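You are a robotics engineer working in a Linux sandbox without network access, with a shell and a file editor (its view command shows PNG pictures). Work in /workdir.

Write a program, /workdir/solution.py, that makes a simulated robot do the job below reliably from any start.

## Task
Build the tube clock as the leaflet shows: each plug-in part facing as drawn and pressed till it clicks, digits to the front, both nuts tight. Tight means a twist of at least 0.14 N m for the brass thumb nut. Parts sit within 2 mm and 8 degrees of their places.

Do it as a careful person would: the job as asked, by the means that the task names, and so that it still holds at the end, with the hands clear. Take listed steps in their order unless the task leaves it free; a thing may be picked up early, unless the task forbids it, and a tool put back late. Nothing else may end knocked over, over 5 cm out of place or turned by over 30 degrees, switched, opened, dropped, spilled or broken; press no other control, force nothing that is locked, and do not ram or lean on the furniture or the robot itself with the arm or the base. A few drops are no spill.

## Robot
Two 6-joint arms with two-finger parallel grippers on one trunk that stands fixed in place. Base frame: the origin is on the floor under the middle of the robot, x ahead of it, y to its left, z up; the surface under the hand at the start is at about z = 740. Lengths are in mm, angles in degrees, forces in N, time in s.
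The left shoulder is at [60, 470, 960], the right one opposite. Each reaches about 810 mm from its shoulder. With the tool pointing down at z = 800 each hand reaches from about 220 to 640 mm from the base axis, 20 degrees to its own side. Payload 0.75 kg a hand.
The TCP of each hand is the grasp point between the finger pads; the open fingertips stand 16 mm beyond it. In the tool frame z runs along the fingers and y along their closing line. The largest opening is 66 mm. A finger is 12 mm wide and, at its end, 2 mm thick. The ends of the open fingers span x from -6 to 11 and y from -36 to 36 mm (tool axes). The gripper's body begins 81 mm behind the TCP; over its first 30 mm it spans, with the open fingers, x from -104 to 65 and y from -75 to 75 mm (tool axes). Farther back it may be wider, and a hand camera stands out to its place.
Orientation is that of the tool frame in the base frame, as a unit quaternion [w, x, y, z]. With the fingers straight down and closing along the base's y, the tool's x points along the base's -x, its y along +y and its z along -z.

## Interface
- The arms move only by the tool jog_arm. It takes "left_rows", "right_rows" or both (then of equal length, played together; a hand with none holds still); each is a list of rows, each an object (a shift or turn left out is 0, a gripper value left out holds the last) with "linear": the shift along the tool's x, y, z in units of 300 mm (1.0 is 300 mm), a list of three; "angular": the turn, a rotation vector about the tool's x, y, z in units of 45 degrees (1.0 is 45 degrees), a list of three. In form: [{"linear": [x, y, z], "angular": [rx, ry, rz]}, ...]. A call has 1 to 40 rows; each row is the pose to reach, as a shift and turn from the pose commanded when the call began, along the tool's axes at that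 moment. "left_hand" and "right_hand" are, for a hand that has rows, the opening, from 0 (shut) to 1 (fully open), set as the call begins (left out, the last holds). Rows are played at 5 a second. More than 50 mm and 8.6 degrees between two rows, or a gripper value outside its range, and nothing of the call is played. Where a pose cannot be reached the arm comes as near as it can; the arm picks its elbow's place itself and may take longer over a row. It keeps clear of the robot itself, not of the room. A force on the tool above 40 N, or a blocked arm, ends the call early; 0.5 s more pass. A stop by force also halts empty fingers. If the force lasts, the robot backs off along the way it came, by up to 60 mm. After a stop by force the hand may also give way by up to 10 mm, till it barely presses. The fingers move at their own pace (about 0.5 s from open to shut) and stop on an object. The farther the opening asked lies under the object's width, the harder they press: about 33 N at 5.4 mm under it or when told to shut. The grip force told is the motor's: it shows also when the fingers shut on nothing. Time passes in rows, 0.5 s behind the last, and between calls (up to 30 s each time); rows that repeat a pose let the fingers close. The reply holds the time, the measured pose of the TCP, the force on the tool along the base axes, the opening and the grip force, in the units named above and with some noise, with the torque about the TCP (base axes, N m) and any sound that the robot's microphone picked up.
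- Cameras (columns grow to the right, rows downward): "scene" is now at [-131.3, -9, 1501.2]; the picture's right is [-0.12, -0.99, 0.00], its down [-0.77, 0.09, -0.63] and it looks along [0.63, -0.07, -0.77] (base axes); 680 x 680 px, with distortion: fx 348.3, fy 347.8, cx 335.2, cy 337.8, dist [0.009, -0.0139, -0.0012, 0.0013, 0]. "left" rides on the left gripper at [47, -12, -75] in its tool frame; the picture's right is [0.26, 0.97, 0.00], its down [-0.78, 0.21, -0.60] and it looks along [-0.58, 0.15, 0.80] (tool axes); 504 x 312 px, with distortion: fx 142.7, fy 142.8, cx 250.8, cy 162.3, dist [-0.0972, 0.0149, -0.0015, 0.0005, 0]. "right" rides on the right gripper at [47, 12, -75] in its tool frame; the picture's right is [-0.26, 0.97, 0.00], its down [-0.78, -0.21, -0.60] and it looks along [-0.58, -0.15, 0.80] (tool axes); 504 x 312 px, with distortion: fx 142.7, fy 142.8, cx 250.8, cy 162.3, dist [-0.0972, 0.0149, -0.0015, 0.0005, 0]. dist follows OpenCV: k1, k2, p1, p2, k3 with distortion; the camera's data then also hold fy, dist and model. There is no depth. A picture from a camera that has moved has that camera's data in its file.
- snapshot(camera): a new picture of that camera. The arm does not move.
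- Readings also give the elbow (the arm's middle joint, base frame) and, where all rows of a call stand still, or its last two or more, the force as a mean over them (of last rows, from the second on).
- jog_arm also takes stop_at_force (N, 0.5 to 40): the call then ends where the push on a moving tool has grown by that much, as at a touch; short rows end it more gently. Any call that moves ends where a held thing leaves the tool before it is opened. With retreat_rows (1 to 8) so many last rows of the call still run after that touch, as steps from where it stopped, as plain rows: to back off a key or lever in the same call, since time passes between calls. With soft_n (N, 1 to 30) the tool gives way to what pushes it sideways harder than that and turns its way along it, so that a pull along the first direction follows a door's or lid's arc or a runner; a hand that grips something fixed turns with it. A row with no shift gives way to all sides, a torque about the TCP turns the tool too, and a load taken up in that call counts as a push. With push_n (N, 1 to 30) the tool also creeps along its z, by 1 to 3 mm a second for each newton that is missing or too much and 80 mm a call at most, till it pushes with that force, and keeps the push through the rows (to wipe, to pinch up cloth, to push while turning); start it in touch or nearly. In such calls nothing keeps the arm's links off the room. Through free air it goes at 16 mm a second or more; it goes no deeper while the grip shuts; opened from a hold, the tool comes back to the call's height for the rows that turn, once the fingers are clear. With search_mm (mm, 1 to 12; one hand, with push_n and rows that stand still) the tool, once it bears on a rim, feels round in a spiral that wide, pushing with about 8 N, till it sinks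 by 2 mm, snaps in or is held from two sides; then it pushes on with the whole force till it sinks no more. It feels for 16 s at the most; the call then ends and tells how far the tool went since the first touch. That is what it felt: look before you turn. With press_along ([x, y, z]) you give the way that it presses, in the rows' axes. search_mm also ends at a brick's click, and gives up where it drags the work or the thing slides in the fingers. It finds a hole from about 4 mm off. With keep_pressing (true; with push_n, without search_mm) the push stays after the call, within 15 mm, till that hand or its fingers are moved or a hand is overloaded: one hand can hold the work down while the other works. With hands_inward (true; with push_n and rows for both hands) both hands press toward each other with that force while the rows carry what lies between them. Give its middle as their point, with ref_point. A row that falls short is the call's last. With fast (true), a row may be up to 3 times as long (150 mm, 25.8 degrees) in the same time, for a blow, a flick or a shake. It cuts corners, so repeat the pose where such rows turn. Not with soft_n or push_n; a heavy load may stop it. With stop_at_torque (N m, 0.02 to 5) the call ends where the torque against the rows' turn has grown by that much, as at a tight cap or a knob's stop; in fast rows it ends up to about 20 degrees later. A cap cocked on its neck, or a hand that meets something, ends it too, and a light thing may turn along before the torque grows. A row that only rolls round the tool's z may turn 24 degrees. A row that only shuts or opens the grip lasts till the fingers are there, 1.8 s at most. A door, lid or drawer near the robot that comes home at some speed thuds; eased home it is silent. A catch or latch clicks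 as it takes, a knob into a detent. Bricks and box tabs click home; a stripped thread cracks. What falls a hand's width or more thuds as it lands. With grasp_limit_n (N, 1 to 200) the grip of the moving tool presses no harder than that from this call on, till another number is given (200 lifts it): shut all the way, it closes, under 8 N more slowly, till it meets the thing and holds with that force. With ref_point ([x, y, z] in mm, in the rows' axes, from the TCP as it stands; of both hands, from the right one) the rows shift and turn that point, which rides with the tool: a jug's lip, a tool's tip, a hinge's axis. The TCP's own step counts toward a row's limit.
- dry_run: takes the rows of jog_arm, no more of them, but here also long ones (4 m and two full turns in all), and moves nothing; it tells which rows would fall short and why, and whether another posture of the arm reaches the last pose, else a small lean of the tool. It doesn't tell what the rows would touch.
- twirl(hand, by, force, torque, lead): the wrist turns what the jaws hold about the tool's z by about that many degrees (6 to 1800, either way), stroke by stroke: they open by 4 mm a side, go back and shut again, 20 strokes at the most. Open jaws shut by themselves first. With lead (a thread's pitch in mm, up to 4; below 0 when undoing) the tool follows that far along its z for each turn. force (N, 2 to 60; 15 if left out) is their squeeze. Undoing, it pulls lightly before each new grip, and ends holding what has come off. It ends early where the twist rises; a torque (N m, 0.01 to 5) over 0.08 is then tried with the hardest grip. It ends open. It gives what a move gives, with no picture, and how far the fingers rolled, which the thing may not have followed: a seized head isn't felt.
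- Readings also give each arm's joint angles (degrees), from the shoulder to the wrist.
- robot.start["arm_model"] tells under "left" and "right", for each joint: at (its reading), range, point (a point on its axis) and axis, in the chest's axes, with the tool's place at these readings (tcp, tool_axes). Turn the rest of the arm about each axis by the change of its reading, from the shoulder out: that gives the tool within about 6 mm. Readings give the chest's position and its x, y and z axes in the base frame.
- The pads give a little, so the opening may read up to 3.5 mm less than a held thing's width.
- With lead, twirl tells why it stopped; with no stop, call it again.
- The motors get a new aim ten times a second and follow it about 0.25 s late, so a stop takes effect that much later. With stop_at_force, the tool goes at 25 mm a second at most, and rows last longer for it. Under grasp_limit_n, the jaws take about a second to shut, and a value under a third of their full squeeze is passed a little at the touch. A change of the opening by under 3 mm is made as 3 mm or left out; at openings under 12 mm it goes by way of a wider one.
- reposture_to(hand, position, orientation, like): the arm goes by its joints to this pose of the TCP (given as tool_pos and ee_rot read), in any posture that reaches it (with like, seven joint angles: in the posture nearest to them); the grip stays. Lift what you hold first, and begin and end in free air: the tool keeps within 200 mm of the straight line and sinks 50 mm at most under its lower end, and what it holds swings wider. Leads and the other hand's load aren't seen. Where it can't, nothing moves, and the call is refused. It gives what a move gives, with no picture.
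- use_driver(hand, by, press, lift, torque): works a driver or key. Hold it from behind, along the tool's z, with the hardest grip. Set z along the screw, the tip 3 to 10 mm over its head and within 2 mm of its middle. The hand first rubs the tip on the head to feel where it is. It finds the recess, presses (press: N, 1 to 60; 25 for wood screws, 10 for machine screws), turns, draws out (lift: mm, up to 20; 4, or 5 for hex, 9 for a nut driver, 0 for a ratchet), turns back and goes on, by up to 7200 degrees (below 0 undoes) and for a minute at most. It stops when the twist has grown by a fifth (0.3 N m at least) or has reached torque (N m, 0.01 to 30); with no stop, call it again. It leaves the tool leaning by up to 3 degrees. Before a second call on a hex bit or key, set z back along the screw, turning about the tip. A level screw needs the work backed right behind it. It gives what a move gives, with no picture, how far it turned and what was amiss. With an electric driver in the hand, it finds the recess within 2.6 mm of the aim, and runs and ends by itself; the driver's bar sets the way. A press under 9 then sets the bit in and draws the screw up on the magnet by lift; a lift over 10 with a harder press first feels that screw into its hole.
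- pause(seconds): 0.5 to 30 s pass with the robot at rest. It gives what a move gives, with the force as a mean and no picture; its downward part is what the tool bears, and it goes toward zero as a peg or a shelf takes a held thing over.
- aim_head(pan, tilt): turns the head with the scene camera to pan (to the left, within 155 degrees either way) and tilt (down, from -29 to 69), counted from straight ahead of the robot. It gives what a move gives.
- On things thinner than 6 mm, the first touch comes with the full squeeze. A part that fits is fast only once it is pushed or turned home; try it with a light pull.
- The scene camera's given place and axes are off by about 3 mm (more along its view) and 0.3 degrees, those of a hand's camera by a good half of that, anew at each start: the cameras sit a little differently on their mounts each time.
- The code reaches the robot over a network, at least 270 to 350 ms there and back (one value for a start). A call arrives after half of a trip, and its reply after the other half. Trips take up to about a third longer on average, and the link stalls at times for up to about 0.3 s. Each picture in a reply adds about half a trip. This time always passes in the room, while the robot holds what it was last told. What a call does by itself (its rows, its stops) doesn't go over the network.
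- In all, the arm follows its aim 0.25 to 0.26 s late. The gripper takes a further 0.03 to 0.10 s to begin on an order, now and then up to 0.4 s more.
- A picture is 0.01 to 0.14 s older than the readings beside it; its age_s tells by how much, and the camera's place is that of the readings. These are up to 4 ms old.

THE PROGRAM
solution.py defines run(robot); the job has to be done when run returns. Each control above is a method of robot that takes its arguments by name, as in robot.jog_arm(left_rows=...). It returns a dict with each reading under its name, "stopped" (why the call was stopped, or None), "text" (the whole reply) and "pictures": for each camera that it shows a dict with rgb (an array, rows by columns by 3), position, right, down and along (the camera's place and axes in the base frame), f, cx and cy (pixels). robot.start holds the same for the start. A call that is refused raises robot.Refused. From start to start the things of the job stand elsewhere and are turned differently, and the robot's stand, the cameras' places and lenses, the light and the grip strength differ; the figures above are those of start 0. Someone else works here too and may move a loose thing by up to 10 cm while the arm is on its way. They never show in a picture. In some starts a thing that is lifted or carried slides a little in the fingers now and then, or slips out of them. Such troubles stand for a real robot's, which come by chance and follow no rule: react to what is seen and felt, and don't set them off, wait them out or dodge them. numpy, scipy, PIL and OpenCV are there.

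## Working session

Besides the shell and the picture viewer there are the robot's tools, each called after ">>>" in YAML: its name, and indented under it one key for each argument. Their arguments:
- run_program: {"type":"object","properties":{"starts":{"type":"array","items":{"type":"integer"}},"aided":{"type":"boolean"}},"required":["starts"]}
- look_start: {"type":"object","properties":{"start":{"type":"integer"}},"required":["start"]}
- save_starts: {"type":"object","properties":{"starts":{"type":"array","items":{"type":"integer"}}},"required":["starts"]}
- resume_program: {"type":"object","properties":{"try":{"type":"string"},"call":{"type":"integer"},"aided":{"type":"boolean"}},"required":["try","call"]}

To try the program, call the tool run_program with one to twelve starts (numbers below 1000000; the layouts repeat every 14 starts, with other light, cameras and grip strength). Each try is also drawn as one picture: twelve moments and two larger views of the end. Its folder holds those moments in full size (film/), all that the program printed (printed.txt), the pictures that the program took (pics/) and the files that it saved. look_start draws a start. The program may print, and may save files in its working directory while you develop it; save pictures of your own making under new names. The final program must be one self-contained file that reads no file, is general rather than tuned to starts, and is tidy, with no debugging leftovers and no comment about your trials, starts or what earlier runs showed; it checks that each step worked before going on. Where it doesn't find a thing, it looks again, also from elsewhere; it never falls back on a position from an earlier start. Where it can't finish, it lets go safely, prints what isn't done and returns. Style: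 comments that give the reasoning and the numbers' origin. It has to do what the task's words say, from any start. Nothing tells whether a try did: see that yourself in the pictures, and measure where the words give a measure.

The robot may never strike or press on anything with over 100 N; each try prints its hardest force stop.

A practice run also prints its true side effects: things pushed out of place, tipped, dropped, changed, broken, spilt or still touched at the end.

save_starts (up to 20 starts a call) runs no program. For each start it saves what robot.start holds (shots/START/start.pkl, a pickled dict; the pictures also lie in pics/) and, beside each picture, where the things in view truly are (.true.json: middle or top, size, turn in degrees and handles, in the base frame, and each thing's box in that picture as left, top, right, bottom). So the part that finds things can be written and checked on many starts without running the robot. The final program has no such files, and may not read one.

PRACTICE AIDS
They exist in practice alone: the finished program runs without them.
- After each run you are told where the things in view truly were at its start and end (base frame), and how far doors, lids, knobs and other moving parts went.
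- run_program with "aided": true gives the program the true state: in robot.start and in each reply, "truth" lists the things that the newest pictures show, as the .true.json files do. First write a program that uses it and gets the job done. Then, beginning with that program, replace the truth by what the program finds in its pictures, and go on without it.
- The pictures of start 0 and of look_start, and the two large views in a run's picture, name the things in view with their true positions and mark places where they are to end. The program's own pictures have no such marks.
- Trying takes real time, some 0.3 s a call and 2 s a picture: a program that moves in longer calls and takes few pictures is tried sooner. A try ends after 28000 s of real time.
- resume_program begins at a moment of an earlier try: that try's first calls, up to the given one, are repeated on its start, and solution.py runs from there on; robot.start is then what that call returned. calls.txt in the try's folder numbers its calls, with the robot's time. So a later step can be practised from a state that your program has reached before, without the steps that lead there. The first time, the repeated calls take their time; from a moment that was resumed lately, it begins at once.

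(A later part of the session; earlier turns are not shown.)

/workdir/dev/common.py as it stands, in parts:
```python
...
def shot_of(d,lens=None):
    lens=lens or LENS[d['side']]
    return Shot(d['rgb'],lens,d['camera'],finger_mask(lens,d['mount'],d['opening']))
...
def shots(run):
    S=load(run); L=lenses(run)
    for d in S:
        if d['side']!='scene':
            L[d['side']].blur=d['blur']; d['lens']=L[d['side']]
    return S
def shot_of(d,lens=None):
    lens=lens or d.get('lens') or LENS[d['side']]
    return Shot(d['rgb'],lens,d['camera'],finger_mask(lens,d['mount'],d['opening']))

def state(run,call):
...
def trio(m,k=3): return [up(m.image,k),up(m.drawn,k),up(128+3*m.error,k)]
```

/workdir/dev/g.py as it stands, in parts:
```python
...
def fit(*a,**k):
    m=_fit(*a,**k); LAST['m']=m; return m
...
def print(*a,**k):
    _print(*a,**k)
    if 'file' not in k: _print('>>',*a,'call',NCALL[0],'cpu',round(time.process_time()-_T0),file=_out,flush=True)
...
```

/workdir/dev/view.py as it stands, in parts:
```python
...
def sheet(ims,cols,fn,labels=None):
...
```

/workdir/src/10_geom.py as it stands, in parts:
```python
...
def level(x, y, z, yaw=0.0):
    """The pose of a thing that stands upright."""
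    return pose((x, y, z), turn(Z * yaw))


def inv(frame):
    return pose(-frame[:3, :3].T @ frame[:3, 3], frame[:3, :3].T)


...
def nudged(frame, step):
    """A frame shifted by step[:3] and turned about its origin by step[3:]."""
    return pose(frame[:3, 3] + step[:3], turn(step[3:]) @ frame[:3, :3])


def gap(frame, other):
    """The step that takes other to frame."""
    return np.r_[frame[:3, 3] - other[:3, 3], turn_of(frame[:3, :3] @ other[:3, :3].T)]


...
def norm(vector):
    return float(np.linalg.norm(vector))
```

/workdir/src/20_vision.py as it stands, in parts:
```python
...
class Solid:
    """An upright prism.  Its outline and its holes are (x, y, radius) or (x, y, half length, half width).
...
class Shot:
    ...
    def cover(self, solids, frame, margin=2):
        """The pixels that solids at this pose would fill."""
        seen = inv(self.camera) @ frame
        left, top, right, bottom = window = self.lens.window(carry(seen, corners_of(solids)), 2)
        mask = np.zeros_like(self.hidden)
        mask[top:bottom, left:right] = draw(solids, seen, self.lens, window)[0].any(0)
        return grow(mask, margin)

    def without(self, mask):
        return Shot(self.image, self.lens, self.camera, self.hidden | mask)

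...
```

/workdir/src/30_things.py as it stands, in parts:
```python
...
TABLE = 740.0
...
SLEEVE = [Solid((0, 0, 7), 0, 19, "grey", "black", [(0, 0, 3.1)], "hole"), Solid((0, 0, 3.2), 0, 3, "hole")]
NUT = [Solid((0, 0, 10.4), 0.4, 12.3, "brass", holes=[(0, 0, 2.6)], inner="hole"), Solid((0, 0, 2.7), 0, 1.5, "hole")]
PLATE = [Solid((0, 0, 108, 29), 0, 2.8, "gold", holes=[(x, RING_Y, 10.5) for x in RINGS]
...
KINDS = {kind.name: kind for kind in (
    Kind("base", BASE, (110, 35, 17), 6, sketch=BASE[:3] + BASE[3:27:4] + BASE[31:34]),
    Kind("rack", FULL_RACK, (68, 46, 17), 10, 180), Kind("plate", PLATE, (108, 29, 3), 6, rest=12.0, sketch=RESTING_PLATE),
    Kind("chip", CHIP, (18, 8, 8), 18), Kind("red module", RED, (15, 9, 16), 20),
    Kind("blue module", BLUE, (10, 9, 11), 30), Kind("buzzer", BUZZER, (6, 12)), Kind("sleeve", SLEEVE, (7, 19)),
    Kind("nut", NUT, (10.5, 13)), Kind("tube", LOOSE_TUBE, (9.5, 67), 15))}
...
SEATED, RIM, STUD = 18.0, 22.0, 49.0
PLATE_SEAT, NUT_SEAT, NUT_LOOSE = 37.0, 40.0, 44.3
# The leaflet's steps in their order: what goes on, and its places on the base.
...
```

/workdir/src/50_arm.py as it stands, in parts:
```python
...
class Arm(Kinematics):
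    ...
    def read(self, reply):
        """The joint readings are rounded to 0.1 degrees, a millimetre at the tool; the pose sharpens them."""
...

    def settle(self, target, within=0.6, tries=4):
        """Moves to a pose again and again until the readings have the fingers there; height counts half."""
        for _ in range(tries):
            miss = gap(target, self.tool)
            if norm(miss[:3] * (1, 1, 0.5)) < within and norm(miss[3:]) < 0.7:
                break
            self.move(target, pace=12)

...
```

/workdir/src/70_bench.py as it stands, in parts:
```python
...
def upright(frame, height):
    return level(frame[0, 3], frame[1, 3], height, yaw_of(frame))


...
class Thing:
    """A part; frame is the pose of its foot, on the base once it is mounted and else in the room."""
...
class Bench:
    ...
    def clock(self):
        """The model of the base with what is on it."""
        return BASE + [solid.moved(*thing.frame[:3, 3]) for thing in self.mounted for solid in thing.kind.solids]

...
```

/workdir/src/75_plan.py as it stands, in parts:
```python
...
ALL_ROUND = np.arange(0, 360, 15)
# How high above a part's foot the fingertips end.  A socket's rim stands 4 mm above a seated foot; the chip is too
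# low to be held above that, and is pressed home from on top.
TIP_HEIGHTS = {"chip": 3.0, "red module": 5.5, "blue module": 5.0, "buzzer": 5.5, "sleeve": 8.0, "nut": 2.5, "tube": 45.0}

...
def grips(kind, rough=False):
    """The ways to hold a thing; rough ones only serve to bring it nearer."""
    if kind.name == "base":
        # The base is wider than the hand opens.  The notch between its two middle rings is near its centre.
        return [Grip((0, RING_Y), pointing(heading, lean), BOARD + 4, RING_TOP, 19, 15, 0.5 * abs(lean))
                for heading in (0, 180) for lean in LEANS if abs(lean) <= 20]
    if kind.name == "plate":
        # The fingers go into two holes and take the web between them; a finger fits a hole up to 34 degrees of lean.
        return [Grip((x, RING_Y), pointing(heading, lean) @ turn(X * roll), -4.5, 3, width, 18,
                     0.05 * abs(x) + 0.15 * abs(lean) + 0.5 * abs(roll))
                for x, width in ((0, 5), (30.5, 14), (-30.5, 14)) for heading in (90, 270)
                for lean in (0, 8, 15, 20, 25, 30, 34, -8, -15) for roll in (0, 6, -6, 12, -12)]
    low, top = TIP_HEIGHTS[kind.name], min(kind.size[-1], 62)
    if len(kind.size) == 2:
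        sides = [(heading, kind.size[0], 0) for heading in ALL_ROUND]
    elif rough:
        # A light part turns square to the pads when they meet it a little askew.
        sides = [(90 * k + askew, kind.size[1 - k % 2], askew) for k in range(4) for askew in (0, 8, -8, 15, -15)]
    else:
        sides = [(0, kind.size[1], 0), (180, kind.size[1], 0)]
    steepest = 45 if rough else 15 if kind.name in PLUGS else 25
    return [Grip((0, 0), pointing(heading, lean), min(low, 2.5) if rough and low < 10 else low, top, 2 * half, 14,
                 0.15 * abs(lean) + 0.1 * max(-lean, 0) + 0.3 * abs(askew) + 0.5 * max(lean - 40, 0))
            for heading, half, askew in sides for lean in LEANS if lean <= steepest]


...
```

```bash
cd /workdir; cat runs/032_start4/out.txt | cut -c1-190 | head -230
```

```text
survey #0 base err [-1.7 -0.5 0.0] -0.6 plat err [-2.5 -1.3 0.0] -0.7|slee err [-1.4 -1.5 -0.0]|slee err [-2.1 -1.7 0.0]|buzz err [-1.7 -1.1 0.0]|nut err [-4.4 -2.2 0.0]|chip err [-3.0 -0.7 
learn right 7 blur 0.45 mount [48.0 10.1 -76.7] off [0.6 0.3 -0.2 -2.0 -0.5 0.8] stand [-0.9 -0.1 0.0] err [0.4 -0.3 0.0] -0.4
survey #8 base err [0.3 -0.3 0.0] -0.6 plat err [-0.7 -1.1 0.0] -0.6|slee err [0.6 -1.4 -0.0]|slee err [-0.0 -1.5 0.0]|buzz err [0.4 -0.9 0.0]|nut err [1.6 -2.7 0.0]|nut err [-1.3 -3.8 0.0]|
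== place_base call 20
  plan base [343.3 -11.3] -47.56 right lean -0 roll -0 w 19 to [300.0 -20.0] leeway 20.34 24.03
   base #9 0.91 0.96 moved [0.1 -0.4 -0.3 0.1] err [0.4 -0.7 -0.3] -0.4
   loose #9 base 0.91 0.96 moved [0.1 -0.4 0.1] err [0.4 -0.7 0.0] -0.4
   base #10 0.85 0.93 moved [-0.3 0.2 0.6 0.0] err [0.1 -0.5 0.3] -0.4
   loose #10 base 0.85 0.93 moved [-0.3 0.2 0.0] err [0.1 -0.5 0.0] -0.4
  took base open 17.0 grip 33.2 hold [2.8 -14.0 36.9] call 32
   held #11 0.84 moved [1.1 -0.1 -0.7 0.4 -0.3 0.2] err [0.3 -0.4 -0.1] -0.5 tilt 1
survey #12 base err [0.6 -0.1 0.0] -0.1 plat err [-0.5 -1.2 0.0] -0.7|slee err [0.6 -1.4 -0.0]|slee err [-0.0 -1.5 0.0]|buzz err [0.4 -0.9 0.0]|nut err [1.6 -2.7 -0.0]|chip err [-1.0 -0.5 0.
learn right 10 blur 0.45 mount [48.0 10.0 -76.7] off [0.6 0.3 -0.2 -2.0 -0.5 0.8] stand [-1.0 -0.0 0.0] err [0.8 -0.2 0.0] -0.0
learn left 7 blur 0.55 mount [49.3 -12.2 -77.0] off [-0.9 0.5 0.2 4.4 0.9 -0.5] stand [0.7 -2.7 0.0] err [-0.1 1.5 0.0] 0.1
survey #23 base err [-0.1 1.5 0.0] -0.1 plat err [-1.4 0.5 0.0] -0.6|slee err [-0.1 0.2 -0.0]|slee err [-0.8 0.1 0.0]|buzz err [-0.3 0.7 0.0]|nut err [-3.1 -0.4 0.0]|chip err [-1.7 1.1 0.0] 
== chip call 68
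  plan chip [471.3 -288.9] -162.0 right lean 5 roll -0 w 16 to [317.0 39.5] leeway 32.98 14.04
   loose #24 chip 0.86 1.0 moved [0.9 0.2 -4.7] err [-0.8 1.3 0.0] -0.7
   loose #25 chip 0.78 1.0 moved [0.0 0.2 -0.3] err [-0.8 1.5 0.0] -1.0
  took chip open 12.5 grip 33.0 hold [5.5 0.0 21.8] call 79
   held #26 0.65 moved [-1.0 0.6 0.9 -0.2 -1.5 0.2] err [-1.4 1.6 -0.7] -0.2 tilt 1
   base #26 0.86 0.84 moved [-0.6 0.0 0.1 0.1] err [-0.8 1.5 0.1] 0.1
   held #27 0.62 moved [0.4 -0.1 0.1 0.0 0.3 0.0] err [-1.3 1.7 -1.1] -0.2 tilt 2
   base #27 0.82 0.8 moved [-0.1 0.1 0.1 -0.0] err [-0.9 1.6 0.2] 0.0
  lined [-1.5 -0.5 3.1 0.2 0.2 0.1]
   press 8.0 F [-1.7 -1.4 7.1] moved [-0.1 -1.9 -3.7] z 17.7
   HEARD snap 91
   press 15.0 F [0.2 2.0 16.7] moved [0.3 0.2 -1.3] z 16.4
   base #28 0.87 0.84 moved [0.2 0.1 -0.4 0.1] err [-0.6 0.8 -0.2] 0.2
  mounted #28 chip 0.59 [0.5 0.4 -0.6 0.5 -0.2 0.6] true err [-0.7 0.8 -0.2] 0.2
>> chip: in place call 96 cpu 87
== red module call 96
  plan red module [627.7 -373.6] 0.0 right lean 10 roll -0 w 18 to [316.4 -13.2] leeway 15.21 15.66
   loose #29 red module 0.93 1.0 moved [2.7 3.2 2.2] err [-0.6 1.6 -0.0] -0.8
   loose #30 red module 0.88 1.0 moved [0.1 0.2 0.7] err [-0.4 1.8 -0.0] -0.1
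  took red module open 16.8 grip 33.3 hold [5.9 0.0 22.1] call 109
   held #31 0.73 moved [1.6 -0.0 0.1 0.1 0.7 -0.0] err [0.2 2.1 0.5] -0.6 tilt 1
   base #31 0.9 0.82 moved [0.8 0.1 0.4 -0.0] err [0.2 0.8 0.2] 0.2
   held #32 0.74 moved [-0.9 -0.1 0.2 -0.0 -0.6 0.0] err [-0.5 0.7 0.4] -0.1 tilt 1
   base #32 0.86 0.82 moved [-0.4 0.1 -0.2 0.0] err [-0.2 0.9 0.0] 0.2
  lined [0.4 0.0 3.7 -0.0 -0.0 -0.2]
   press 8.0 F [-2.4 -3.9 11.4] moved [0.1 -0.0 -0.1] z 19.2
   HEARD snap 117
   press 15.0 F [1.8 4.3 18.3] moved [-0.2 -0.2 -1.2] z 18.0
   base #33 0.9 0.88 moved [-1.1 -0.2 0.0 0.2] err [-0.3 0.7 0.0] -0.6
  mounted #33 red module 0.91 [0.0 -0.3 -0.5 -0.3 -0.1 -0.6] true err [-0.3 0.9 0.0] -0.6
>> red module: in place call 122 cpu 90
== blue module call 122
  plan blue module [489.4 -165.0] 60.0 right lean -0 roll -0 w 18 to [316.0 -55.1] leeway 18.21 23.37
   loose #34 blue module 0.93 1.0 moved [-0.5 0.9 6.9] err [-0.0 0.9 -0.5] -1.1
   loose #35 blue module 0.95 1.0 moved [-0.1 0.2 0.7] err [-0.1 1.1 -0.5] -0.5
  took blue module open 17.1 grip 33.5 hold [3.5 0.0 20.9] call 134
   held #36 0.62 moved [1.3 0.2 0.3 -0.0 0.4 0.0] err [-0.1 0.7 -0.8] -0.3
   base #36 0.92 0.83 moved [0.2 0.3 0.4 0.1] err [-0.2 1.0 0.5] -0.5
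   held #37 0.43 moved [0.0 0.0 0.0 0.0 0.0 0.0] err [0.2 0.4 -0.8] -0.5 tilt 1
   base #37 0.91 0.83 moved [0.1 -0.2 0.1 0.0] err [-0.1 0.9 0.5] -0.5
  lined [0.7 -0.3 3.0 -0.1 -0.2 0.2]
   press 8.0 F [-0.1 1.6 7.7] moved [-0.1 -1.0 -2.3] z 18.0
   press 15.0 F [0.6 2.4 18.2] moved [0.1 0.0 -0.5] z 17.6
   held #38 0.44 moved [0.0 0.0 0.0 0.0 0.0 0.0] err [-0.6 0.7 -0.8] -0.6
   base #38 0.9 0.82 moved [-1.5 0.5 -0.0 -0.3] err [-0.5 0.4 0.5] 0.2
   base #39 0.89 0.85 moved [0.0 0.6 -0.3 -0.0] err [-0.5 1.0 0.2] 0.1
   press 8.0 F [-1.1 -1.6 11.1] moved [-0.0 -0.2 -0.2] None
   HEARD snap 161
   press 15.0 F [0.8 1.3 17.1] moved [-0.1 -0.4 -1.1] None
   base #40 0.92 0.79 moved [0.1 -0.3 0.2 -0.0] err [-0.4 0.7 0.4] 0.1
  mounted #40 blue module 0.72 [-0.3 -0.1 -0.1 0.2 0.0 -0.5] true err [-0.3 0.7 -0.1] 0.1
>> blue module: in place call 164 cpu 93
== buzzer call 164
  plan buzzer [334.7 -240.3] 0.0 right lean -0 roll -0 w 12 to [314.8 -84.3] leeway 30.76 31.21
   loose #41 buzzer 0.94 1.0 moved [0.1 0.2 -0.0] err [-0.2 0.9 0.0]
   loose #42 buzzer 0.96 1.0 moved [0.2 0.1 -0.0] err [-0.0 0.9 0.0]
  took buzzer open 10.6 grip 32.8 hold [3.4 -0.0 22.6] call 175
   held #43 0.88 moved [0.6 -0.2 0.3 -0.0 -0.1 0.0] err [0.1 1.2 -1.1]
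   base #43 0.91 0.59 moved [-0.0 0.1 -0.2 -0.1] err [-0.4 0.8 0.2] 0.1
   held #44 0.94 moved [-0.0 0.3 -0.0 0.0 -0.0 0.0] err [0.3 1.4 -0.8]
   base #44 0.89 0.55 moved [0.2 -0.3 -0.0 -0.0] err [-0.2 0.5 0.2] 0.0
  lined [-0.2 -0.2 2.8 0.0 0.1 0.0]
   press 8.0 F [0.1 0.5 6.2] moved [0.2 -1.3 -2.6] z 17.8
   HEARD snap 184
   press 15.0 F [-0.2 0.4 15.4] moved [-0.1 0.1 -1.1] z 16.7
   base #45 0.92 0.56 moved [1.0 -0.5 -0.2 0.6] err [-0.3 1.0 -0.1] -0.4
  mounted #45 buzzer 0.94 [0.4 -0.4 -0.5 -0.1 -0.2 -0.0] true err [-0.5 0.2 -0.1]
>> buzzer: in place call 189 cpu 95
== sleeve call 189
  plan sleeve [485.9 45.2] 0.0 left lean 15 roll 0 w 14 to [301.7 83.1] leeway 14.37 21.74
   loose #46 sleeve 0.96 1.0 moved [-1.4 2.8 0.0] err [-1.5 3.1 -0.0]
   loose #47 sleeve 0.94 1.0 moved [-0.3 0.6 0.0] err [-1.7 3.6 -0.0]
  took sleeve open 12.6 grip 32.6 hold [8.8 -0.0 24.7] call 201
   held #48 0.82 moved [0.5 -0.6 0.6 -0.1 -0.2 -0.0] err [-1.6 2.5 0.7] tilt 1
   base #48 0.85 0.73 moved [-1.4 0.5 0.5 0.3] err [-1.5 1.6 0.4] -0.1
   held #49 0.82 moved [-0.1 0.4 -0.1 0.0 -0.1 -0.0] err [-1.7 2.5 1.3] tilt 1
   base #49 0.84 0.6 moved [-0.2 0.1 0.4 0.0] err [-1.8 1.8 0.8] -0.1
  lined [0.2 0.3 2.2 0.1 -0.0 0.3]
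   held #50 0.85 moved [0.1 -0.2 0.1 -0.0 0.2 0.1] err [-2.1 2.7 0.3]
   base #50 0.84 0.6 moved [0.0 0.2 -0.5 0.1] err [-1.7 2.0 0.3] 0.0
  hole 49.2 [2.5 1.2 31.2 0.2 -0.4 -0.0] err [-2.1 2.7 0.3]
   call 211 stopped in row 3 (left hand): it sank and bears again, or is held from two sides; the comm  [-5.9, 4.6, -31.1]
  felt, F [0.2 2.2 -0.4]
   held #51 0.36 moved [0.0 0.0 0.0 0.0 0.0 0.0] err [-1.9 2.9 0.4]
   base #51 0.86 0.41 moved [-1.2 1.8 -1.2 1.1] err [-1.0 0.7 -0.9] 0.1
  hole 19.27 [-0.2 -1.3 1.3 0.1 0.1 -1.4] err [-1.9 2.9 0.4]
   held #52 0.55 moved [0.0 0.0 0.0 0.0 0.0 0.0] err [-2.1 2.1 0.3]
   base #52 0.84 0.42 moved [0.5 -0.7 0.9 -0.2] err [-1.5 1.1 0.1] -0.1
  hole 18.34 [0.1 -0.4 0.3 0.0 -0.2 0.5] err [-2.1 2.1 0.3]
   base #53 0.87 0.51 moved [0.0 -1.2 0.3 -0.2] err [-1.4 0.9 0.3] -0.3
  mounted #53 sleeve 0.25 [0.3 0.2 -0.3 0.0 0.0 0.0] true err [-1.3 2.0 0.1]
>> sleeve: in place call 220 cpu 98
== sleeve call 220
  plan sleeve [487.2 -125.9] 0.0 right lean -0 roll -0 w 14 to [303.4 -112.0] leeway 14.04 35.87
   loose #54 sleeve 0.99 1.0 moved [0.6 0.7 0.0] err [-0.2 0.8 0.0]
   loose #55 sleeve 0.98 1.0 moved [-0.1 -0.2 0.0] err [-0.3 0.6 0.0]
  took sleeve open 12.8 grip 32.8 hold [3.4 0.0 26.5] call 234
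   held #56 0.6 moved [0.0 0.0 0.0 0.0 0.0 0.0] err [-0.0 1.2 -0.4]
   base #56 0.91 0.55 moved [1.9 0.2 -0.6 -0.2] err [0.4 1.1 -0.3] -0.5
   held #57 0.77 moved [0.5 0.2 0.0 0.0 -0.3 0.0] err [-0.3 1.4 -0.3]
   base #57 0.9 0.53 moved [0.1 0.0 0.1 -0.1] err [0.5 1.1 -0.2] -0.6
  lined [0.1 -0.1 1.7 -0.0 -0.1 0.0]
   held #58 0.57 moved [0.0 0.0 0.0 0.0 0.0 0.0] err [-0.7 0.4 0.0]
   base #58 0.89 0.53 moved [-0.1 -0.2 0.0 0.0] err [0.4 1.0 -0.1] -0.6
  hole 48.09 [-2.2 0.6 30.1 0.1 0.1 -0.0] err [-0.7 0.4 0.0]
   call 246 stopped in row 3 (right hand): it sank and bears again, or is held from two sides; the com  [1.9, -2.7, -10.9]
  felt, F [1.9 1.5 1.1]
   held #59 0.65 moved [1.0 -0.1 -0.2 -0.1 0.5 0.1] err [-0.8 0.9 0.2] tilt 7
   base #59 0.88 0.51 moved [1.1 -2.5 -0.2 0.7] err [0.6 1.5 -0.3] 0.1
  hole 37.47 [-1.3 0.1 19.5 0.1 0.3 -0.8] err [-0.8 0.9 0.2] tilt 7
   held #60 0.44 moved [0.0 0.0 0.0 0.0 0.0 0.0] err [-0.1 1.1 0.2] tilt 3
   base #60 0.87 0.49 moved [-0.1 -0.0 0.0 -0.3] err [0.5 1.4 -0.3] -0.2
  hole 17.94 [-0.4 0.4 -0.1 -0.2 -0.0 0.0] err [-0.1 1.1 0.2] tilt 3
   base #61 0.91 0.8 moved [0.4 -0.3 -0.0 0.2] err [0.8 1.1 -0.3] 0.0
  mounted #61 sleeve 0.49 [-0.4 -0.7 -0.3 -0.2 -0.1 0.0] true err [0.2 0.3 -0.3]
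>> sleeve: in place call 255 cpu 101
== plate call 255
  plan plate [583.6 -95.5] -102.63 right lean 15 roll 0 w 14 to [299.8 -16.9] leeway 6.59 33.36
   loose #62 plate 0.91 0.78 moved [0.7 1.5 0.1] err [-0.7 2.0 0.0] -0.5
   loose #63 plate 0.92 0.67 moved [0.1 0.2 -0.0] err [-0.6 2.2 0.0] -0.6
  took plate open 12.6 grip 33.4 hold [-9.1 30.5 17.8] call 266
   held #64 0.62 moved [-0.8 0.5 -0.0 0.7 -1.8 -0.1] err [0.2 1.1 3.0] 0.3 tilt 4
   base #64 0.78 0.79 moved [-0.6 -0.0 0.5 0.0] err [0.2 1.1 0.2] 0.0
   held #65 0.68 moved [-0.1 -0.3 -0.1 -0.1 -0.4 -0.0] err [-0.4 0.7 2.9] -0.4 tilt 7
   base #65 0.72 0.62 moved [0.0 -0.1 0.1 -0.0] err [0.3 1.0 0.3] -0.0
  lined [0.4 0.0 2.6 -0.0 -0.2 0.0]
   held #66 0.73 moved [-0.1 0.0 0.0 -0.1 -0.0 0.0] err [0.1 1.1 3.1] 0.2 tilt 7
   base #66 0.78 0.52 moved [-0.1 -0.2 0.2 0.1] err [0.1 0.9 0.4] 0.1
  hole 43.66 [-0.2 -0.1 6.6 -0.2 -0.0 0.1] err [0.1 1.1 3.1] 0.2 tilt 7
   held #67 0.88 moved [0.9 -0.2 1.6 -0.1 3.8 0.1] err [-0.6 0.7 0.2] 0.2 tilt 4
   base #67 0.73 0.48 moved [0.1 0.3 0.0 0.0] err [0.2 1.2 0.4] 0.1
  hole 36.93 [-0.5 0.1 -0.3 -3.7 0.3 0.1] err [-0.6 0.7 0.2] 0.2 tilt 4
   base #68 0.74 0.39 moved [-0.0 -0.1 0.0 -0.0] err [0.1 1.1 0.5] 0.0
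  mounted #68 plate 0.91 [-0.5 0.1 -1.0 -0.1 0.1 -0.0] true err [-0.9 0.1 0.5] 0.0
>> plate: in place call 280 cpu 107
== nut call 280
  plan nut [557.9 -244.4] 0.0 right lean -0 roll -0 w 21.0 to [306.7 -114.7] leeway 13.85 37.9
   loose #69 nut 0.96 1.0 moved [2.8 1.6 -0.0] err [-0.3 1.2 0.0]
   loose #70 nut 0.86 1.0 moved [-0.4 -0.2 0.0] err [-0.6 1.1 0.0]
  took nut open 19.0 grip 33.0 hold [3.0 0.0 20.2] call 289
   held #71 0.86 moved [-0.7 -0.2 0.1 0.0 -0.6 -0.0] err [0.0 0.9 -0.2] tilt 1
   base #71 0.92 0.41 moved [-0.2 -0.6 -1.2 -0.1] err [0.0 0.6 -0.8] -0.0
   held #72 0.69 moved [-0.1 -0.2 -0.3 -0.0 -0.0 0.1] err [1.1 1.5 0.1] tilt 1
   base #72 0.93 0.28 moved [0.6 0.7 0.5 0.0] err [0.6 1.3 -0.3] 0.0
  lined [-0.2 -0.4 3.3 -0.1 0.0 -0.1]
   held #73 0.82 moved [0.3 0.3 0.2 0.1 0.2 -0.1] err [0.2 1.3 0.2] tilt 1
   base #73 0.87 0.28 moved [-0.1 -0.1 -0.2 -0.1] err [0.6 1.1 -0.4] -0.1
  hole 45.69 [-0.9 0.3 5.7 -0.0 -0.2 0.1] err [0.2 1.3 0.2] tilt 1
   held #74 0.81 moved [-0.0 -0.0 0.0 -0.0 -0.0 0.0] err [0.3 0.9 0.4]
   base #74 0.86 0.29 moved [-0.1 0.4 0.1 -0.1] err [0.5 1.6 -0.3] -0.2
  hole 44.72 [-1.1 0.7 4.7 -0.1 0.2 -0.2] err [0.3 0.9 0.4]
   base #75 0.92 0.39 moved [0.2 -0.6 -0.4 0.1] err [0.7 1.0 -0.7] -0.1
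  mounted #75 nut 0.85 [-1.5 0.7 0.2 0.3 0.2 -0.0] true err [-0.0 -0.8 -0.2]
>> nut: in place call 307 cpu 122
   base #76 0.64 0.99 moved [-0.1 0.9 0.0 0.1] err [0.6 1.9 -0.7] 0.0
  twist 148.8 open 19.0 T -0.01 [(784.0, 99.0), (740.0, 104.0)]
   base #77 0.64 0.97 moved [-1.0 1.0 0.5 -0.3] err [0.6 0.9 -0.1] -0.2
  twist 148.59 open 19.0 T 0.02 [(783.0, 160.0), (740.0, 104.0)]
   base #78 0.64 0.97 moved [-0.8 0.3 -0.6 -0.4] err [-0.3 1.2 -0.7] 0.3
  twist 148.5 open 19.0 T -0.02 [(782.0, -140.0), (740.0, 104.0)]
   base #79 0.66 0.97 moved [-0.5 -0.3 -0.1 -1.5] err [-0.7 1.9 -0.8] -0.2
  twist 149.11 open 19.0 T -0.08 [(782.0, -80.0), (740.0, 104.0)]
   base #80 0.65 0.97 moved [0.9 -1.3 0.1 -1.6] err [-0.8 1.5 -0.7] 0.1
  twist 148.7 open 19.0 T -0.05 [(781.0, -19.0), (740.0, 104.0)]
   base #81 0.63 0.97 moved [1.0 -0.4 0.2 -1.2] err [0.2 2.1 -0.5] -0.0
  twist 148.11 open 19.0 T 0.02 [(780.0, 42.0), (740.0, 104.0)]
   base #82 0.64 0.97 moved [-0.6 -0.1 0.2 -0.9] err [0.6 1.1 -0.3] 0.1
  twist 148.91 open 19.0 T 0.03 [(780.0, 102.0), (740.0, 104.0)]
   base #83 0.64 0.97 moved [-0.1 1.7 -0.3 -0.2] err [-0.6 1.8 -0.6] -0.1
   call 386 stopped in row 13 (right hand): the torque grew by the amount asked; the commanded pose is 
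  twist -61.87 open 19.0 T -0.13 [(779.0, 14.0), (740.0, 104.0)]
== nut call 389
  plan nut [756.0 -327.2] 0.0 none
  plan nut [756.0 -327.2] 0.0 right lean 45 roll -0 w 21.0 to [515.0 -325.0] leeway 1.98 21.05
   loose #84 nut 0.89 1.0 moved [0.7 4.7 -0.0] err [-1.3 2.5 0.0]
   loose #85 nut 0.88 1.0 moved [-0.4 -0.4 -0.0] err [-1.7 2.2 0.0]
  took nut open 19.0 grip 33.5 hold [12.6 0.0 15.8] call 402
  plan nut [517.3 -324.1] -59.42 right lean 10 roll 0 w 21.0 to [309.4 82.2] leeway 30.93 11.5
   loose #86 nut 0.95 1.0 moved [-0.1 -2.4 -0.0] err [0.2 1.5 0.0]
   loose #87 nut 0.96 1.0 moved [-0.4 0.3 0.0] err [-0.2 1.8 0.0]
  took nut open 19.4 grip 33.5 hold [6.2 0.0 20.9] call 420
   held #88 0.82 moved [-0.5 -0.1 0.3 -0.0 -0.7 0.0] err [-0.3 2.0 0.3] tilt 1
   base #88 0.84 0.99 moved [0.0 0.7 -0.1 -1.6] err [-0.6 1.4 -0.7] -0.7
   held #89 0.8 moved [-0.2 -0.1 -0.0 -0.0 -0.0 0.0] err [0.5 1.6 0.2] tilt 1
   base #89 0.72 0.97 moved [-0.6 -0.1 0.4 -0.1] err [-1.2 1.4 -0.3] -0.8
  lined [0.2 -0.1 3.6 0.0 -0.1 -0.0]
   held #90 0.89 moved [0.5 0.1 -0.0 0.0 1.1 -0.1] err [-0.5 1.8 -0.6] tilt 6
   base #90 0.73 0.96 moved [0.0 0.2 -0.4 0.0] err [-1.2 1.6 -0.7] -0.7
  hole 47.57 [-1.1 0.8 7.6 -0.1 -1.1 0.2] err [-0.5 1.8 -0.6] tilt 6
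   call 432 stopped in row 3 (right hand): it sank and bears again, or is held from two sides; the com  [0.8, 2.0, -3.1]
  felt, F [1.4 0.9 -1.6]
   held #91 0.9 moved [0.6 0.0 0.1 -0.0 -1.0 0.0] err [-0.2 2.2 -1.1]
   base #91 0.69 0.95 moved [-1.8 3.7 1.1 -3.3] err [-2.0 1.3 -0.2] -0.1
  hole 44.48 [0.1 0.4 4.5 0.4 0.7 2.5] err [-0.2 2.2 -1.1]
   held #92 0.85 moved [-0.0 -0.2 -0.1 -0.0 -0.0 0.0] err [0.4 2.6 -0.4]
   base #92 0.66 0.95 moved [2.5 2.0 -0.3 -1.1] err [-1.4 2.3 -0.4] -0.2
  hole 44.46 [0.3 0.6 4.5 -0.0 -0.1 -0.0] err [0.4 2.6 -0.4]
   base #93 0.85 0.94 moved [4.0 2.7 -0.5 -1.4] err [-1.4 2.0 -0.4] -0.6
  mounted #93 nut 0.89 [0.3 0.5 -0.5 0.1 0.4 0.0] true err [0.2 2.2 -0.1]
>> nut: in place call 441 cpu 158
   base #94 0.78 0.99 moved [-1.0 -0.1 0.1 -0.2] err [-2.4 2.0 -0.3] -0.7
   call 451 stopped in row 3 (left hand): the torque grew by the amount asked; the commanded pose is n 
  twist 150.07 open 19.0 T 0.0 [(780.0, 8.0), (784.0, 140.0)]
== tighten call 454
   base #95 0.68 0.94 moved [1.7 1.2 -0.2 0.3] err [-0.7 3.2 -0.5] -0.5
   base #96 0.83 0.98 moved [1.2 -2.0 0.2 -0.6] err [0.5 1.1 -0.3] -0.0
   T 0.09 spin 87.89 lag 0.81 F [-1.7 -1.7 0.5] other T -0.01 [0.4 -0.8 -0.2]
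   T 0.08 spin 92.92 lag 0.78 F [0.9 0.9 0.5] other T -0.02 [0.6 0.2 0.2]
   T 0.15 spin 97.32 lag 1.38 F [-1.2 -0.7 -0.2] other T -0.05 [1.2 0.0 0.2]
   T 0.15 spin 102.22 lag 1.48 F [0.3 0.1 0.1] other T -0.05 [1.2 -0.4 -0.5]
   T 0.18 spin 107.0 lag 1.7 F [-0.7 0.1 0.4] other T -0.01 [0.1 0.7 -1.2]
   T 0.27 spin 111.7 lag 2.0 F [-0.5 0.8 0.2] other T -0.03 [1.7 0.5 -0.3]
   T 0.27 spin 116.58 lag 2.12 F [0.2 0.3 0.0] other T -0.04 [0.9 0.4 -0.2]
>> nut: tight at 0.27 N m call 483 cpu 161
```

View /workdir/start0/pics/000_scene.png

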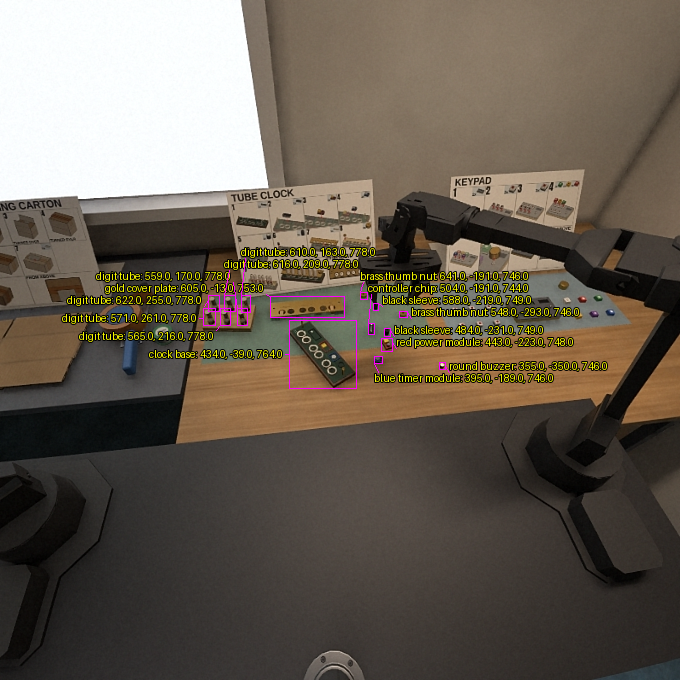

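```bash
cd /workdir; cat dev/b1.py; for s in 1 5; do echo "--- $s"; grep -n -B7 -A3 '== recover' runs/032_start$s/out.txt | cut -c1-170 | tail -60; done
```

```text
from common import *
ims=[]
for run,i,call in (('032_start1',95,451),('032_start1',96,451),('032_start4',98,523),('032_start4',80,389)):
    S=shots(run); d=S[i]; sh=shot_of(d); J=state(run,call); M=J.bench.clock()
    m=fit(sh,M,d['base'],(4,4,1.5,.3,.3,2),(1.5,.7,0)); print(m.score,gap(m.frame,d['base']))
    p=fit(sh,PLATE,m.frame@level(0,0,37),(2,2,2,1,1,1),(1,0)); print('   plate',p.score,gap(inv(m.frame)@p.frame,level(0,0,37)))
    ims+=[i[:,:] for i in trio(m,2)]
sheet(ims,3,'/workdir/v/a.png')
--- 1
--
216-   base #93 0.72 0.98 moved [-0.9 -1.8 0.5 -0.9] err [-3.1 -0.8 -0.6] -0.1
217-  twist 153.49 open 19.0 T 0.01 [(783.0, -166.0), (740.0, 168.0)]
218-   base #94 0.71 0.97 moved [-3.1 -1.1 -0.9 -1.8] err [-3.3 -0.8 -1.5] 0.1
219-  twist 153.03 open 19.0 T 0.0 [(782.0, -105.0), (740.0, 168.0)]
220-   base #95 0.71 0.97 moved [-3.2 -2.4 0.1 -2.4] err [-3.4 -1.2 -1.4] 0.7
221-  twist 153.22 open 19.0 T 0.05 [(782.0, -44.0), (740.0, 168.0)]
222->> Trying again: the base is not where it was. call 451 cpu 168
223:== recover call 451 last shot #96 last score 0.45
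224- line 1880, in build  line 1798, in mount  line 1835, in run_down  line 1817, in grip_nut  line 1401, in see_base
225-survey #97 base err [-2.8 0.3 0.0] -0.2 nut err [-7.1 -1.3 0.0] rack 
226-== nut call 461
--
280-   T 0.06 spin 142.76 lag 0.79 F [-1.0 -1.2 0.3] other T 0.01 [0.4 1.1 0.5]
281-   T 0.03 spin 147.81 lag 0.74 F [-1.0 -1.5 0.3] other T 0.04 [0.6 1.1 -0.1]
282-   T 0.02 spin 152.72 lag 0.82 F [-0.3 -0.4 -0.3] other T 0.04 [0.7 0.3 -0.4]
283-   T 0.05 spin 157.8 lag 0.75 F [-0.6 -1.5 -0.8] other T 0.02 [0.3 0.4 0.0]
284-   T 0.03 spin 162.91 lag 0.64 F [-1.3 -1.6 0.5] other T 0.07 [0.7 0.6 1.0]
285-   T 0.03 spin 167.81 lag 0.73 F [-1.4 -0.8 -0.6] other T 0.05 [-0.3 0.5 -0.7]
286->> Trying again: the nut slips in the fingers. call 617 cpu 189
287:== recover call 617 last shot #115 last score 0.83
288- line 2031, in run  line 2035, in main  line 1911, in finish  line 1885, in build  line 1871, in tighten
289-survey #116 base err [-3.3 -0.6 0.0] 0.3  rack 
290-== tighten call 626
--
303-   T 0.02 spin 143.02 lag 0.72 F [-1.6 -2.1 0.6] other T 0.02 [0.2 1.0 0.8]
304-   T 0.06 spin 148.11 lag 0.62 F [-1.7 -1.3 -0.3] other T 0.02 [-0.2 1.2 0.7]
305-   T 0.03 spin 153.03 lag 0.71 F [-0.9 -1.3 -0.2] other T 0.02 [0.4 0.1 0.3]
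306-   T 0.01 spin 158.22 lag 0.51 F [-1.3 -1.7 -0.5] other T 0.04 [-0.7 1.5 0.0]
307-   T 0.0 spin 163.41 lag 0.33 F [-0.4 -1.6 -0.1] other T 0.05 [0.3 -0.3 0.4]
308-   T 0.02 spin 168.03 lag 0.71 F [-0.7 -1.5 -1.0] other T 0.01 [1.2 0.1 0.5]
309->> Trying again: the nut slips in the fingers. call 663 cpu 191
310:== recover call 663 last shot #118 last score 0.84
311- line 2031, in run  line 2035, in main  line 1911, in finish  line 1885, in build  line 1871, in tighten
312-survey #119 base err [-3.4 -0.4 0.0] 0.0  rack 
313-== tighten call 672
--
326-   T 0.03 spin 142.69 lag 1.12 F [0.0 0.7 0.2] other T 0.02 [1.0 1.3 -0.5]
327-   T 0.01 spin 147.8 lag 1.01 F [-1.7 -2.5 -0.5] other T 0.01 [0.6 0.9 0.3]
328-   T 0.04 spin 152.84 lag 0.97 F [-1.4 -0.1 -0.6] other T -0.02 [0.8 0.7 -0.4]
329-   T 0.03 spin 157.92 lag 0.89 F [-1.1 -1.6 0.5] other T 0.03 [0.5 0.5 -0.3]
330-   T 0.08 spin 162.71 lag 1.1 F [-0.7 -1.3 0.2] other T 0.03 [-0.1 1.0 0.3]
331-   T 0.04 spin 167.7 lag 1.11 F [-1.0 -1.2 0.3] other T 0.0 [-0.5 1.1 0.6]
332->> Trying again: the nut slips in the fingers. call 710 cpu 194
333:== recover call 710 last shot #121 last score 0.85
334- line 2031, in run  line 2035, in main  line 1911, in finish  line 1885, in build  line 1871, in tighten
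335-survey #122 base err [-3.4 0.0 0.0] -0.3  rack 
336-== tighten call 719
--
349-   T 0.04 spin 143.04 lag 0.68 F [-0.7 -0.7 0.9] other T 0.02 [1.5 0.6 -0.1]
350-   T 0.03 spin 147.94 lag 0.79 F [-1.1 -0.5 -0.2] other T 0.0 [-0.7 1.1 0.0]
351-   T 0.03 spin 153.01 lag 0.71 F [-1.1 0.3 0.6] other T 0.02 [0.7 0.3 0.1]
352-   T 0.04 spin 158.01 lag 0.72 F [0.6 -0.2 -0.3] other T 0.02 [1.3 0.7 0.2]
353-   T 0.02 spin 163.28 lag 0.44 F [-2.0 -3.1 0.1] other T 0.04 [0.4 0.8 -0.2]
354-   T 0.03 spin 168.12 lag 0.6 F [-2.2 -0.8 0.1] other T 0.03 [0.0 0.4 -0.6]
355->> Trying again: the nut slips in the fingers. call 757 cpu 196
356:== recover call 757 last shot #124 last score 0.83
357- line 2031, in run  line 2035, in main  line 1911, in finish  line 1885, in build  line 1871, in tighten
358-survey #125 base err [-3.4 0.1 0.0] 0.2  rack 
359-== tighten call 766
--- 5
13-learn right 10 blur 1.0 mount [47.2 13.0 -73.4] off [-1.7 -0.2 -0.2 4.7 0.0 -0.7] stand [1.6 -0.6 0.0] err [6.8 1.1 0.0] 0.0
14-learn left 6 blur 0.55 mount [43.9 -12.8 -73.3] off [-0.5 0.3 -0.1 1.5 -2.5 2.3] stand [-0.6 -0.2 0.0] err [7.4 1.1 0.0] -0.1
15-survey #23 base err [7.4 1.1 0.0] 0.1 plat err [10.7 2.5 0.0] 0.4|slee err [12.2 -1.3 -0.0]|slee err [7.5 1.7 0.0]|nut err [12.9 1.0 0.0]|buzz err [8.6 -0.3 -0.0]|nut 
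16-== chip call 69
17-  plan chip [614.1 -339.5] -72.0 right lean -0 roll -0 w 16 to [316.4 33.1] leeway 9.33 11.56
18-   loose #24 chip 0.81 1.0 moved [-4.2 1.9 1.3] err [5.9 0.4 -0.0] 0.3
19->> Trying again: the chip is not where it was. call 74 cpu 86
20:== recover call 74 last shot #25 last score 0.37
21- line 1880, in build  line 1787, in mount  line 1600, in fetch  line 1475, in take  line 1425, in see_loose
22-survey #26 base err [7.4 1.1 0.0] 0.1 plat err [10.7 2.5 0.0] 0.4|slee err [12.2 -1.3 -0.0]|slee err [7.5 1.7 0.0]|nut err [12.9 1.0 0.0]|nut err [10.2 -0.2 0.0]|buzz 
23-== chip call 83
--
158-   held #71 0.89 moved [-1.3 -0.3 -2.1 0.7 -7.0 0.6] err [7.1 1.6 0.8] -0.6 tilt 7
159-   base #71 0.6 0.38 moved [1.3 -0.2 -1.0 -0.5] err [7.6 0.5 -0.9] -0.6
160-  hole 39.66 [-2.1 -0.4 1.3 10.0 -0.4 0.1] err [7.1 1.6 0.8] -0.6 tilt 7
161-   held #72 0.86 moved [-0.3 -0.0 -1.5 0.5 -4.4 0.1] err [6.7 1.3 0.1] -0.6 tilt 3
162-   base #72 0.61 0.28 moved [-0.1 1.2 -0.3 -0.1] err [7.6 1.7 -1.2] -0.7
163-  hole 38.92 [-0.5 -0.8 0.8 4.7 -0.4 0.1] err [6.7 1.3 0.1] -0.6 tilt 3
164->> Trying again: the base is not where it was. call 307 cpu 132
165:== recover call 307 last shot #73 last score 0.5
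166- line 1911, in finish  line 1880, in build  line 1794, in mount  line 1781, in see_mounted  line 1401, in see_base
167->> Trying again: the base is not in sight. call 316 cpu 136
168:== recover call 316 last shot #74 last score -0.96
169- line 1990, in recover l',NCALL[0],'last shot',n_(),'last score',LAST['m'].score); say(*[l.strip()[19:] for l in EXC[-1].split('\n') if 'File' in l and not l.endswith
170->> Trying again: the base is not in sight. call 325 cpu 139
171:== recover call 325 last shot #75 last score -0.96
172- line 1990, in recover l',NCALL[0],'last shot',n_(),'last score',LAST['m'].score); say(*[l.strip()[19:] for l in EXC[-1].split('\n') if 'File' in l and not l.endswith
173->> Trying again: the base is not in sight. call 334 cpu 143
174:== recover call 334 last shot #76 last score -0.93
175- line 1990, in recover l',NCALL[0],'last shot',n_(),'last score',LAST['m'].score); say(*[l.strip()[19:] for l in EXC[-1].split('\n') if 'File' in l and not l.endswith
176->> Trying again: the base is not in sight. call 343 cpu 147
177:== recover call 343 last shot #77 last score -0.97
178- line 1990, in recover l',NCALL[0],'last shot',n_(),'last score',LAST['m'].score); say(*[l.strip()[19:] for l in EXC[-1].split('\n') if 'File' in l and not l.endswith
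179->> Trying again: the base is not in sight. call 352 cpu 151
180:== recover call 352 last shot #78 last score -0.96
181- line 1990, in recover l',NCALL[0],'last shot',n_(),'last score',LAST['m'].score); say(*[l.strip()[19:] for l in EXC[-1].split('\n') if 'File' in l and not l.endswith
182->> Trying again: the base is not in sight. call 361 cpu 154
183->> The clock is not finished. call 361 cpu 154
```

```bash
cd /workdir; python - <<'EOF'
import re
def sub(f,a,b,n=1):
    s=open(f).read(); assert s.count(a)>=1,(f,a); open(f,'w').write(s.replace(a,b) if n==0 else s.replace(a,b,n))
# ---- things
sub('src/30_things.py','''NUT = [Solid((0, 0, 10.4), 0.4, 12.3, "brass", holes=[(0, 0, 2.6)], inner="hole"), Solid((0, 0, 2.7), 0, 1.5, "hole")]''',
'''NUT = [Solid((0, 0, 10.4), 0.4, 12.3, "brass"), Solid((0, 0, 2.6), 12.3, 12.4, "hole")]''')
sub('src/30_things.py','PLATE_SEAT, NUT_SEAT, NUT_LOOSE = 37.0, 40.0, 44.3','PLATE_SEAT, NUT_SEAT, NUT_LOOSE = 36.5, 39.6, 44.3')
# ---- plan
sub('src/75_plan.py','''# How high above a part's foot the fingertips end.  A socket's rim stands 4 mm above a seated foot; the chip is too
# low to be held above that, and is pressed home from on top.
TIP_HEIGHTS = {"chip": 3.0, "red module": 5.5, "blue module": 5.0, "buzzer": 5.5, "sleeve": 8.0, "nut": 2.5, "tube": 45.0}''',
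'''# How high above a part's foot the fingertips end.  A module sinks 3 mm into its socket before it needs a push, and
# its board ends at 7 mm: held at 3 mm it has 4 mm in the pads.
TIP_HEIGHTS = {"chip": 3.0, "red module": 3.2, "blue module": 3.2, "buzzer": 4.8, "sleeve": 8.0, "nut": 2.5, "tube": 45.0}''')
sub('src/75_plan.py','''                     0.05 * abs(x) + 0.15 * abs(lean) + 0.5 * abs(roll))
                for x, width in ((0, 5), (30.5, 14), (-30.5, 14)) for heading in (90, 270)''',
'''                     0.003 * x * x + 0.15 * abs(lean) + 0.5 * abs(roll))
                for x, width in ((0, 5), (30.5, 14), (-30.5, 14), (61, 5), (-61, 5)) for heading in (90, 270)''')
# ---- arm
sub('src/50_arm.py','''    def settle(self, target, within=0.6, tries=4):
        """Moves to a pose again and again until the readings have the fingers there; height counts half."""
        for _ in range(tries):
            miss = gap(target, self.tool)
            if norm(miss[:3] * (1, 1, 0.5)) < within and norm(miss[3:]) < 0.7:''','''    def settle(self, target, within=0.6, tries=4, height=0.5):
        """Moves to a pose again and again until the readings have the fingers there; height is that error's weight."""
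        for _ in range(tries):
            miss = gap(target, self.tool)
            if norm(miss[:3] * (1, 1, height)) < within and norm(miss[3:]) < 0.7:''')
EOF
cat > dev/b2.py <<'EOF'
from common import *
import time
# basin of the base fit in close views
rng=np.random.default_rng(0)
for run,i,call in (('032_start1',95,451),('032_start1',96,451),('032_start4',98,523),('032_start4',80,389),('032_start5',73,307),('032_start4',52,220)):
    S=shots(run); d=S[i]; sh=shot_of(d); J=state(run,call)
    if run=='032_start5': J.bench.mounted.append(Thing(KINDS['plate'],level(0,0,36.5)))
    for t in J.bench.mounted:
        if t.kind.name=='plate': t.frame=level(0,0,36.5)
    M=J.bench.clock()
    if d['held']: sh=sh.without(sh.cover(KINDS[d['held'][0]].solids,d['camera']@inv(d['mount'])@d['held'][1]))
    ref=max((fit(sh,M,d['base']@level(0,0,0,y),(6,6,1.5,.5,.5,4),(5,3,1.5,.7,0)) for y in (0,-3,3)),key=score_of); print(run,i,'ref',round(ref.score,2),gap(ref.frame,d['base']))
    for softs in ((1.5,.7,0),(3.5,1.7,.7,0),(6,3,1.2,0)):
        ok=[];t=time.time()
        for k in range(8):
            a=k*np.pi/4; F=nudged(ref.frame,np.array([5*np.cos(a),5*np.sin(a),0,0,0,(-1)**k*2.5]))
            m=fit(sh,M,F,(4,4,1.5,.5,.5,3),softs,upright(F,TABLE)); ok.append(norm(gap(m.frame,ref.frame)[:3]))
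        print('   ',softs,np.round(ok,1),round((time.time()-t)/8,2))
EOF
cd dev; export OMP_NUM_THREADS=1; timeout 550 python b2.py
```

```text
032_start1 95 ref 0.76 [-2.96 -2.26  0.47 -0.07 -0.3  -2.48]
    (1.5, 0.7, 0) [3.6 3.5 2.7 4.2 4.4 3.4 3.  2.8] 1.17
    (3.5, 1.7, 0.7, 0) [1.4 0.3 0.3 4.1 3.2 0.2 0.3 1.5] 1.8
    (6, 3, 1.2, 0) [1.7 0.2 1.1 3.7 3.7 0.4 0.4 1.6] 1.77
032_start1 96 ref 0.79 [-4.25 -1.27  0.51 -0.07 -0.16 -2.96]
    (1.5, 0.7, 0) [3.7 3.9 2.2 4.  4.1 2.5 3.4 3.2] 1.28
    (3.5, 1.7, 0.7, 0) [0.9 0.3 0.1 4.4 3.1 0.1 0.4 1.1] 1.68
    (6, 3, 1.2, 0) [1.1 0.2 0.2 4.2 2.7 0.1 0.3 0.8] 1.84
032_start4 98 ref 0.59 [-2.56  1.93  0.55 -0.38 -0.48 -0.55]
    (1.5, 0.7, 0) [1.1 1.1 0.4 3.2 5.3 0.7 1.3 3.9] 1.4
    (3.5, 1.7, 0.7, 0) [0.7 0.7 0.4 2.5 5.1 0.2 0.3 0.7] 1.52
    (6, 3, 1.2, 0) [0.7 0.5 0.3 2.6 5.3 0.2 0.1 0.8] 1.58
032_start4 80 ref 0.71 [ 0.73 -1.2   0.15  0.06 -0.14 -1.81]
    (1.5, 0.7, 0) [4.2 2.5 1.1 4.  4.6 3.6 1.1 3. ] 1.8
    (3.5, 1.7, 0.7, 0) [1.7 0.4 0.2 4.2 4.  2.5 0.6 1.5] 1.82
    (6, 3, 1.2, 0) [2.1 0.4 0.1 5.2 5.2 2.8 0.7 2.1] 1.96
032_start5 73 ref 0.86 [-0.41 -0.24  1.78 -0.05 -0.57  0.24]
    (1.5, 0.7, 0) [4.8 0.5 0.4 0.4 0.3 0.3 0.2 0.3] 0.84
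    (3.5, 1.7, 0.7, 0) [1.6 0.4 0.4 0.5 0.4 0.4 0.3 0.4] 0.76
    (6, 3, 1.2, 0) [0.4 0.6 0.4 0.4 0.3 0.4 0.3 0.5] 0.94
032_start4 52 ref 0.85 [ 0.54 -0.8   0.58 -0.02 -0.   -0.36]
    (1.5, 0.7, 0) [0.2 8.6 0.5 0.6 5.7 0.  4.9 7.1] 0.5
    (3.5, 1.7, 0.7, 0) [0.2 9.4 0.4 0.6 1.7 0.2 4.9 0.2] 0.65
    (6, 3, 1.2, 0) [0.2 0.4 0.5 0.6 3.3 0.1 4.9 0.2] 0.6
```

```bash
cd /workdir/dev; cat > b3.py <<'EOF'
from common import *
run,i,call=('032_start4',80,389)
S=shots(run); d=S[i]; sh=shot_of(d); J=state(run,call)
for t in J.bench.mounted:
    if t.kind.name=='plate': t.frame=level(0,0,36.5)
M=J.bench.clock()
ref=max((fit(sh,M,d['base']@level(0,0,0,y),(6,6,1.5,.5,.5,4),(5,3,1.5,.7,0)) for y in (0,-3,3)),key=score_of)
ims=trio(ref,1.5)
for k in (3,4):
  a=k*np.pi/4; F0=nudged(ref.frame,np.array([5*np.cos(a),5*np.sin(a),0,0,0,(-1)**k*2.5])); F=F0
  for soft in (4,)*8:
    m=fit(sh,M,F,(4,4,1.5,.5,.5,3),(soft,),upright(F0,TABLE),rounds=1,judged=soft); F=m.frame; print(k,soft,gap(F,ref.frame),round(m.score,2))
  if k==3: ims+=trio(m,1.5)
sheet(ims,3,'/workdir/v/a.png')
EOF
export OMP_NUM_THREADS=1; timeout 550 python b3.py
```

```text
3 4 [-3.54  3.43 -0.51  0.07 -0.17 -1.8 ] 0.65
3 4 [-3.54  3.33 -0.86  0.12 -0.21 -1.2 ] 0.7
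3 4 [-3.51  3.23 -1.11  0.15 -0.22 -0.72] 0.74
3 4 [-3.47  3.11 -1.29  0.17 -0.21 -0.37] 0.75
3 4 [-3.42  2.95 -1.44  0.18 -0.2  -0.12] 0.76
3 4 [-3.39  2.78 -1.55  0.17 -0.16  0.04] 0.77
3 4 [-3.34  2.59 -1.61  0.18 -0.15  0.14] 0.77
3 4 [-3.31  2.4  -1.64  0.17 -0.13  0.2 ] 0.77
4 4 [-5.01  0.31 -0.73  0.03  0.14  1.63] 0.65
4 4 [-4.96  0.49 -1.16  0.02  0.19  1.05] 0.69
4 4 [-4.87  0.66 -1.4   0.01  0.2   0.72] 0.71
4 4 [-4.78  0.82 -1.56  0.    0.2   0.52] 0.71
4 4 [-4.67  0.96 -1.66  0.01  0.18  0.42] 0.72
4 4 [-4.56  1.06 -1.72  0.01  0.17  0.36] 0.73
4 4 [-4.44  1.13 -1.76  0.01  0.16  0.33] 0.73
4 4 [-4.33  1.19 -1.76  0.02  0.14  0.31] 0.74
```

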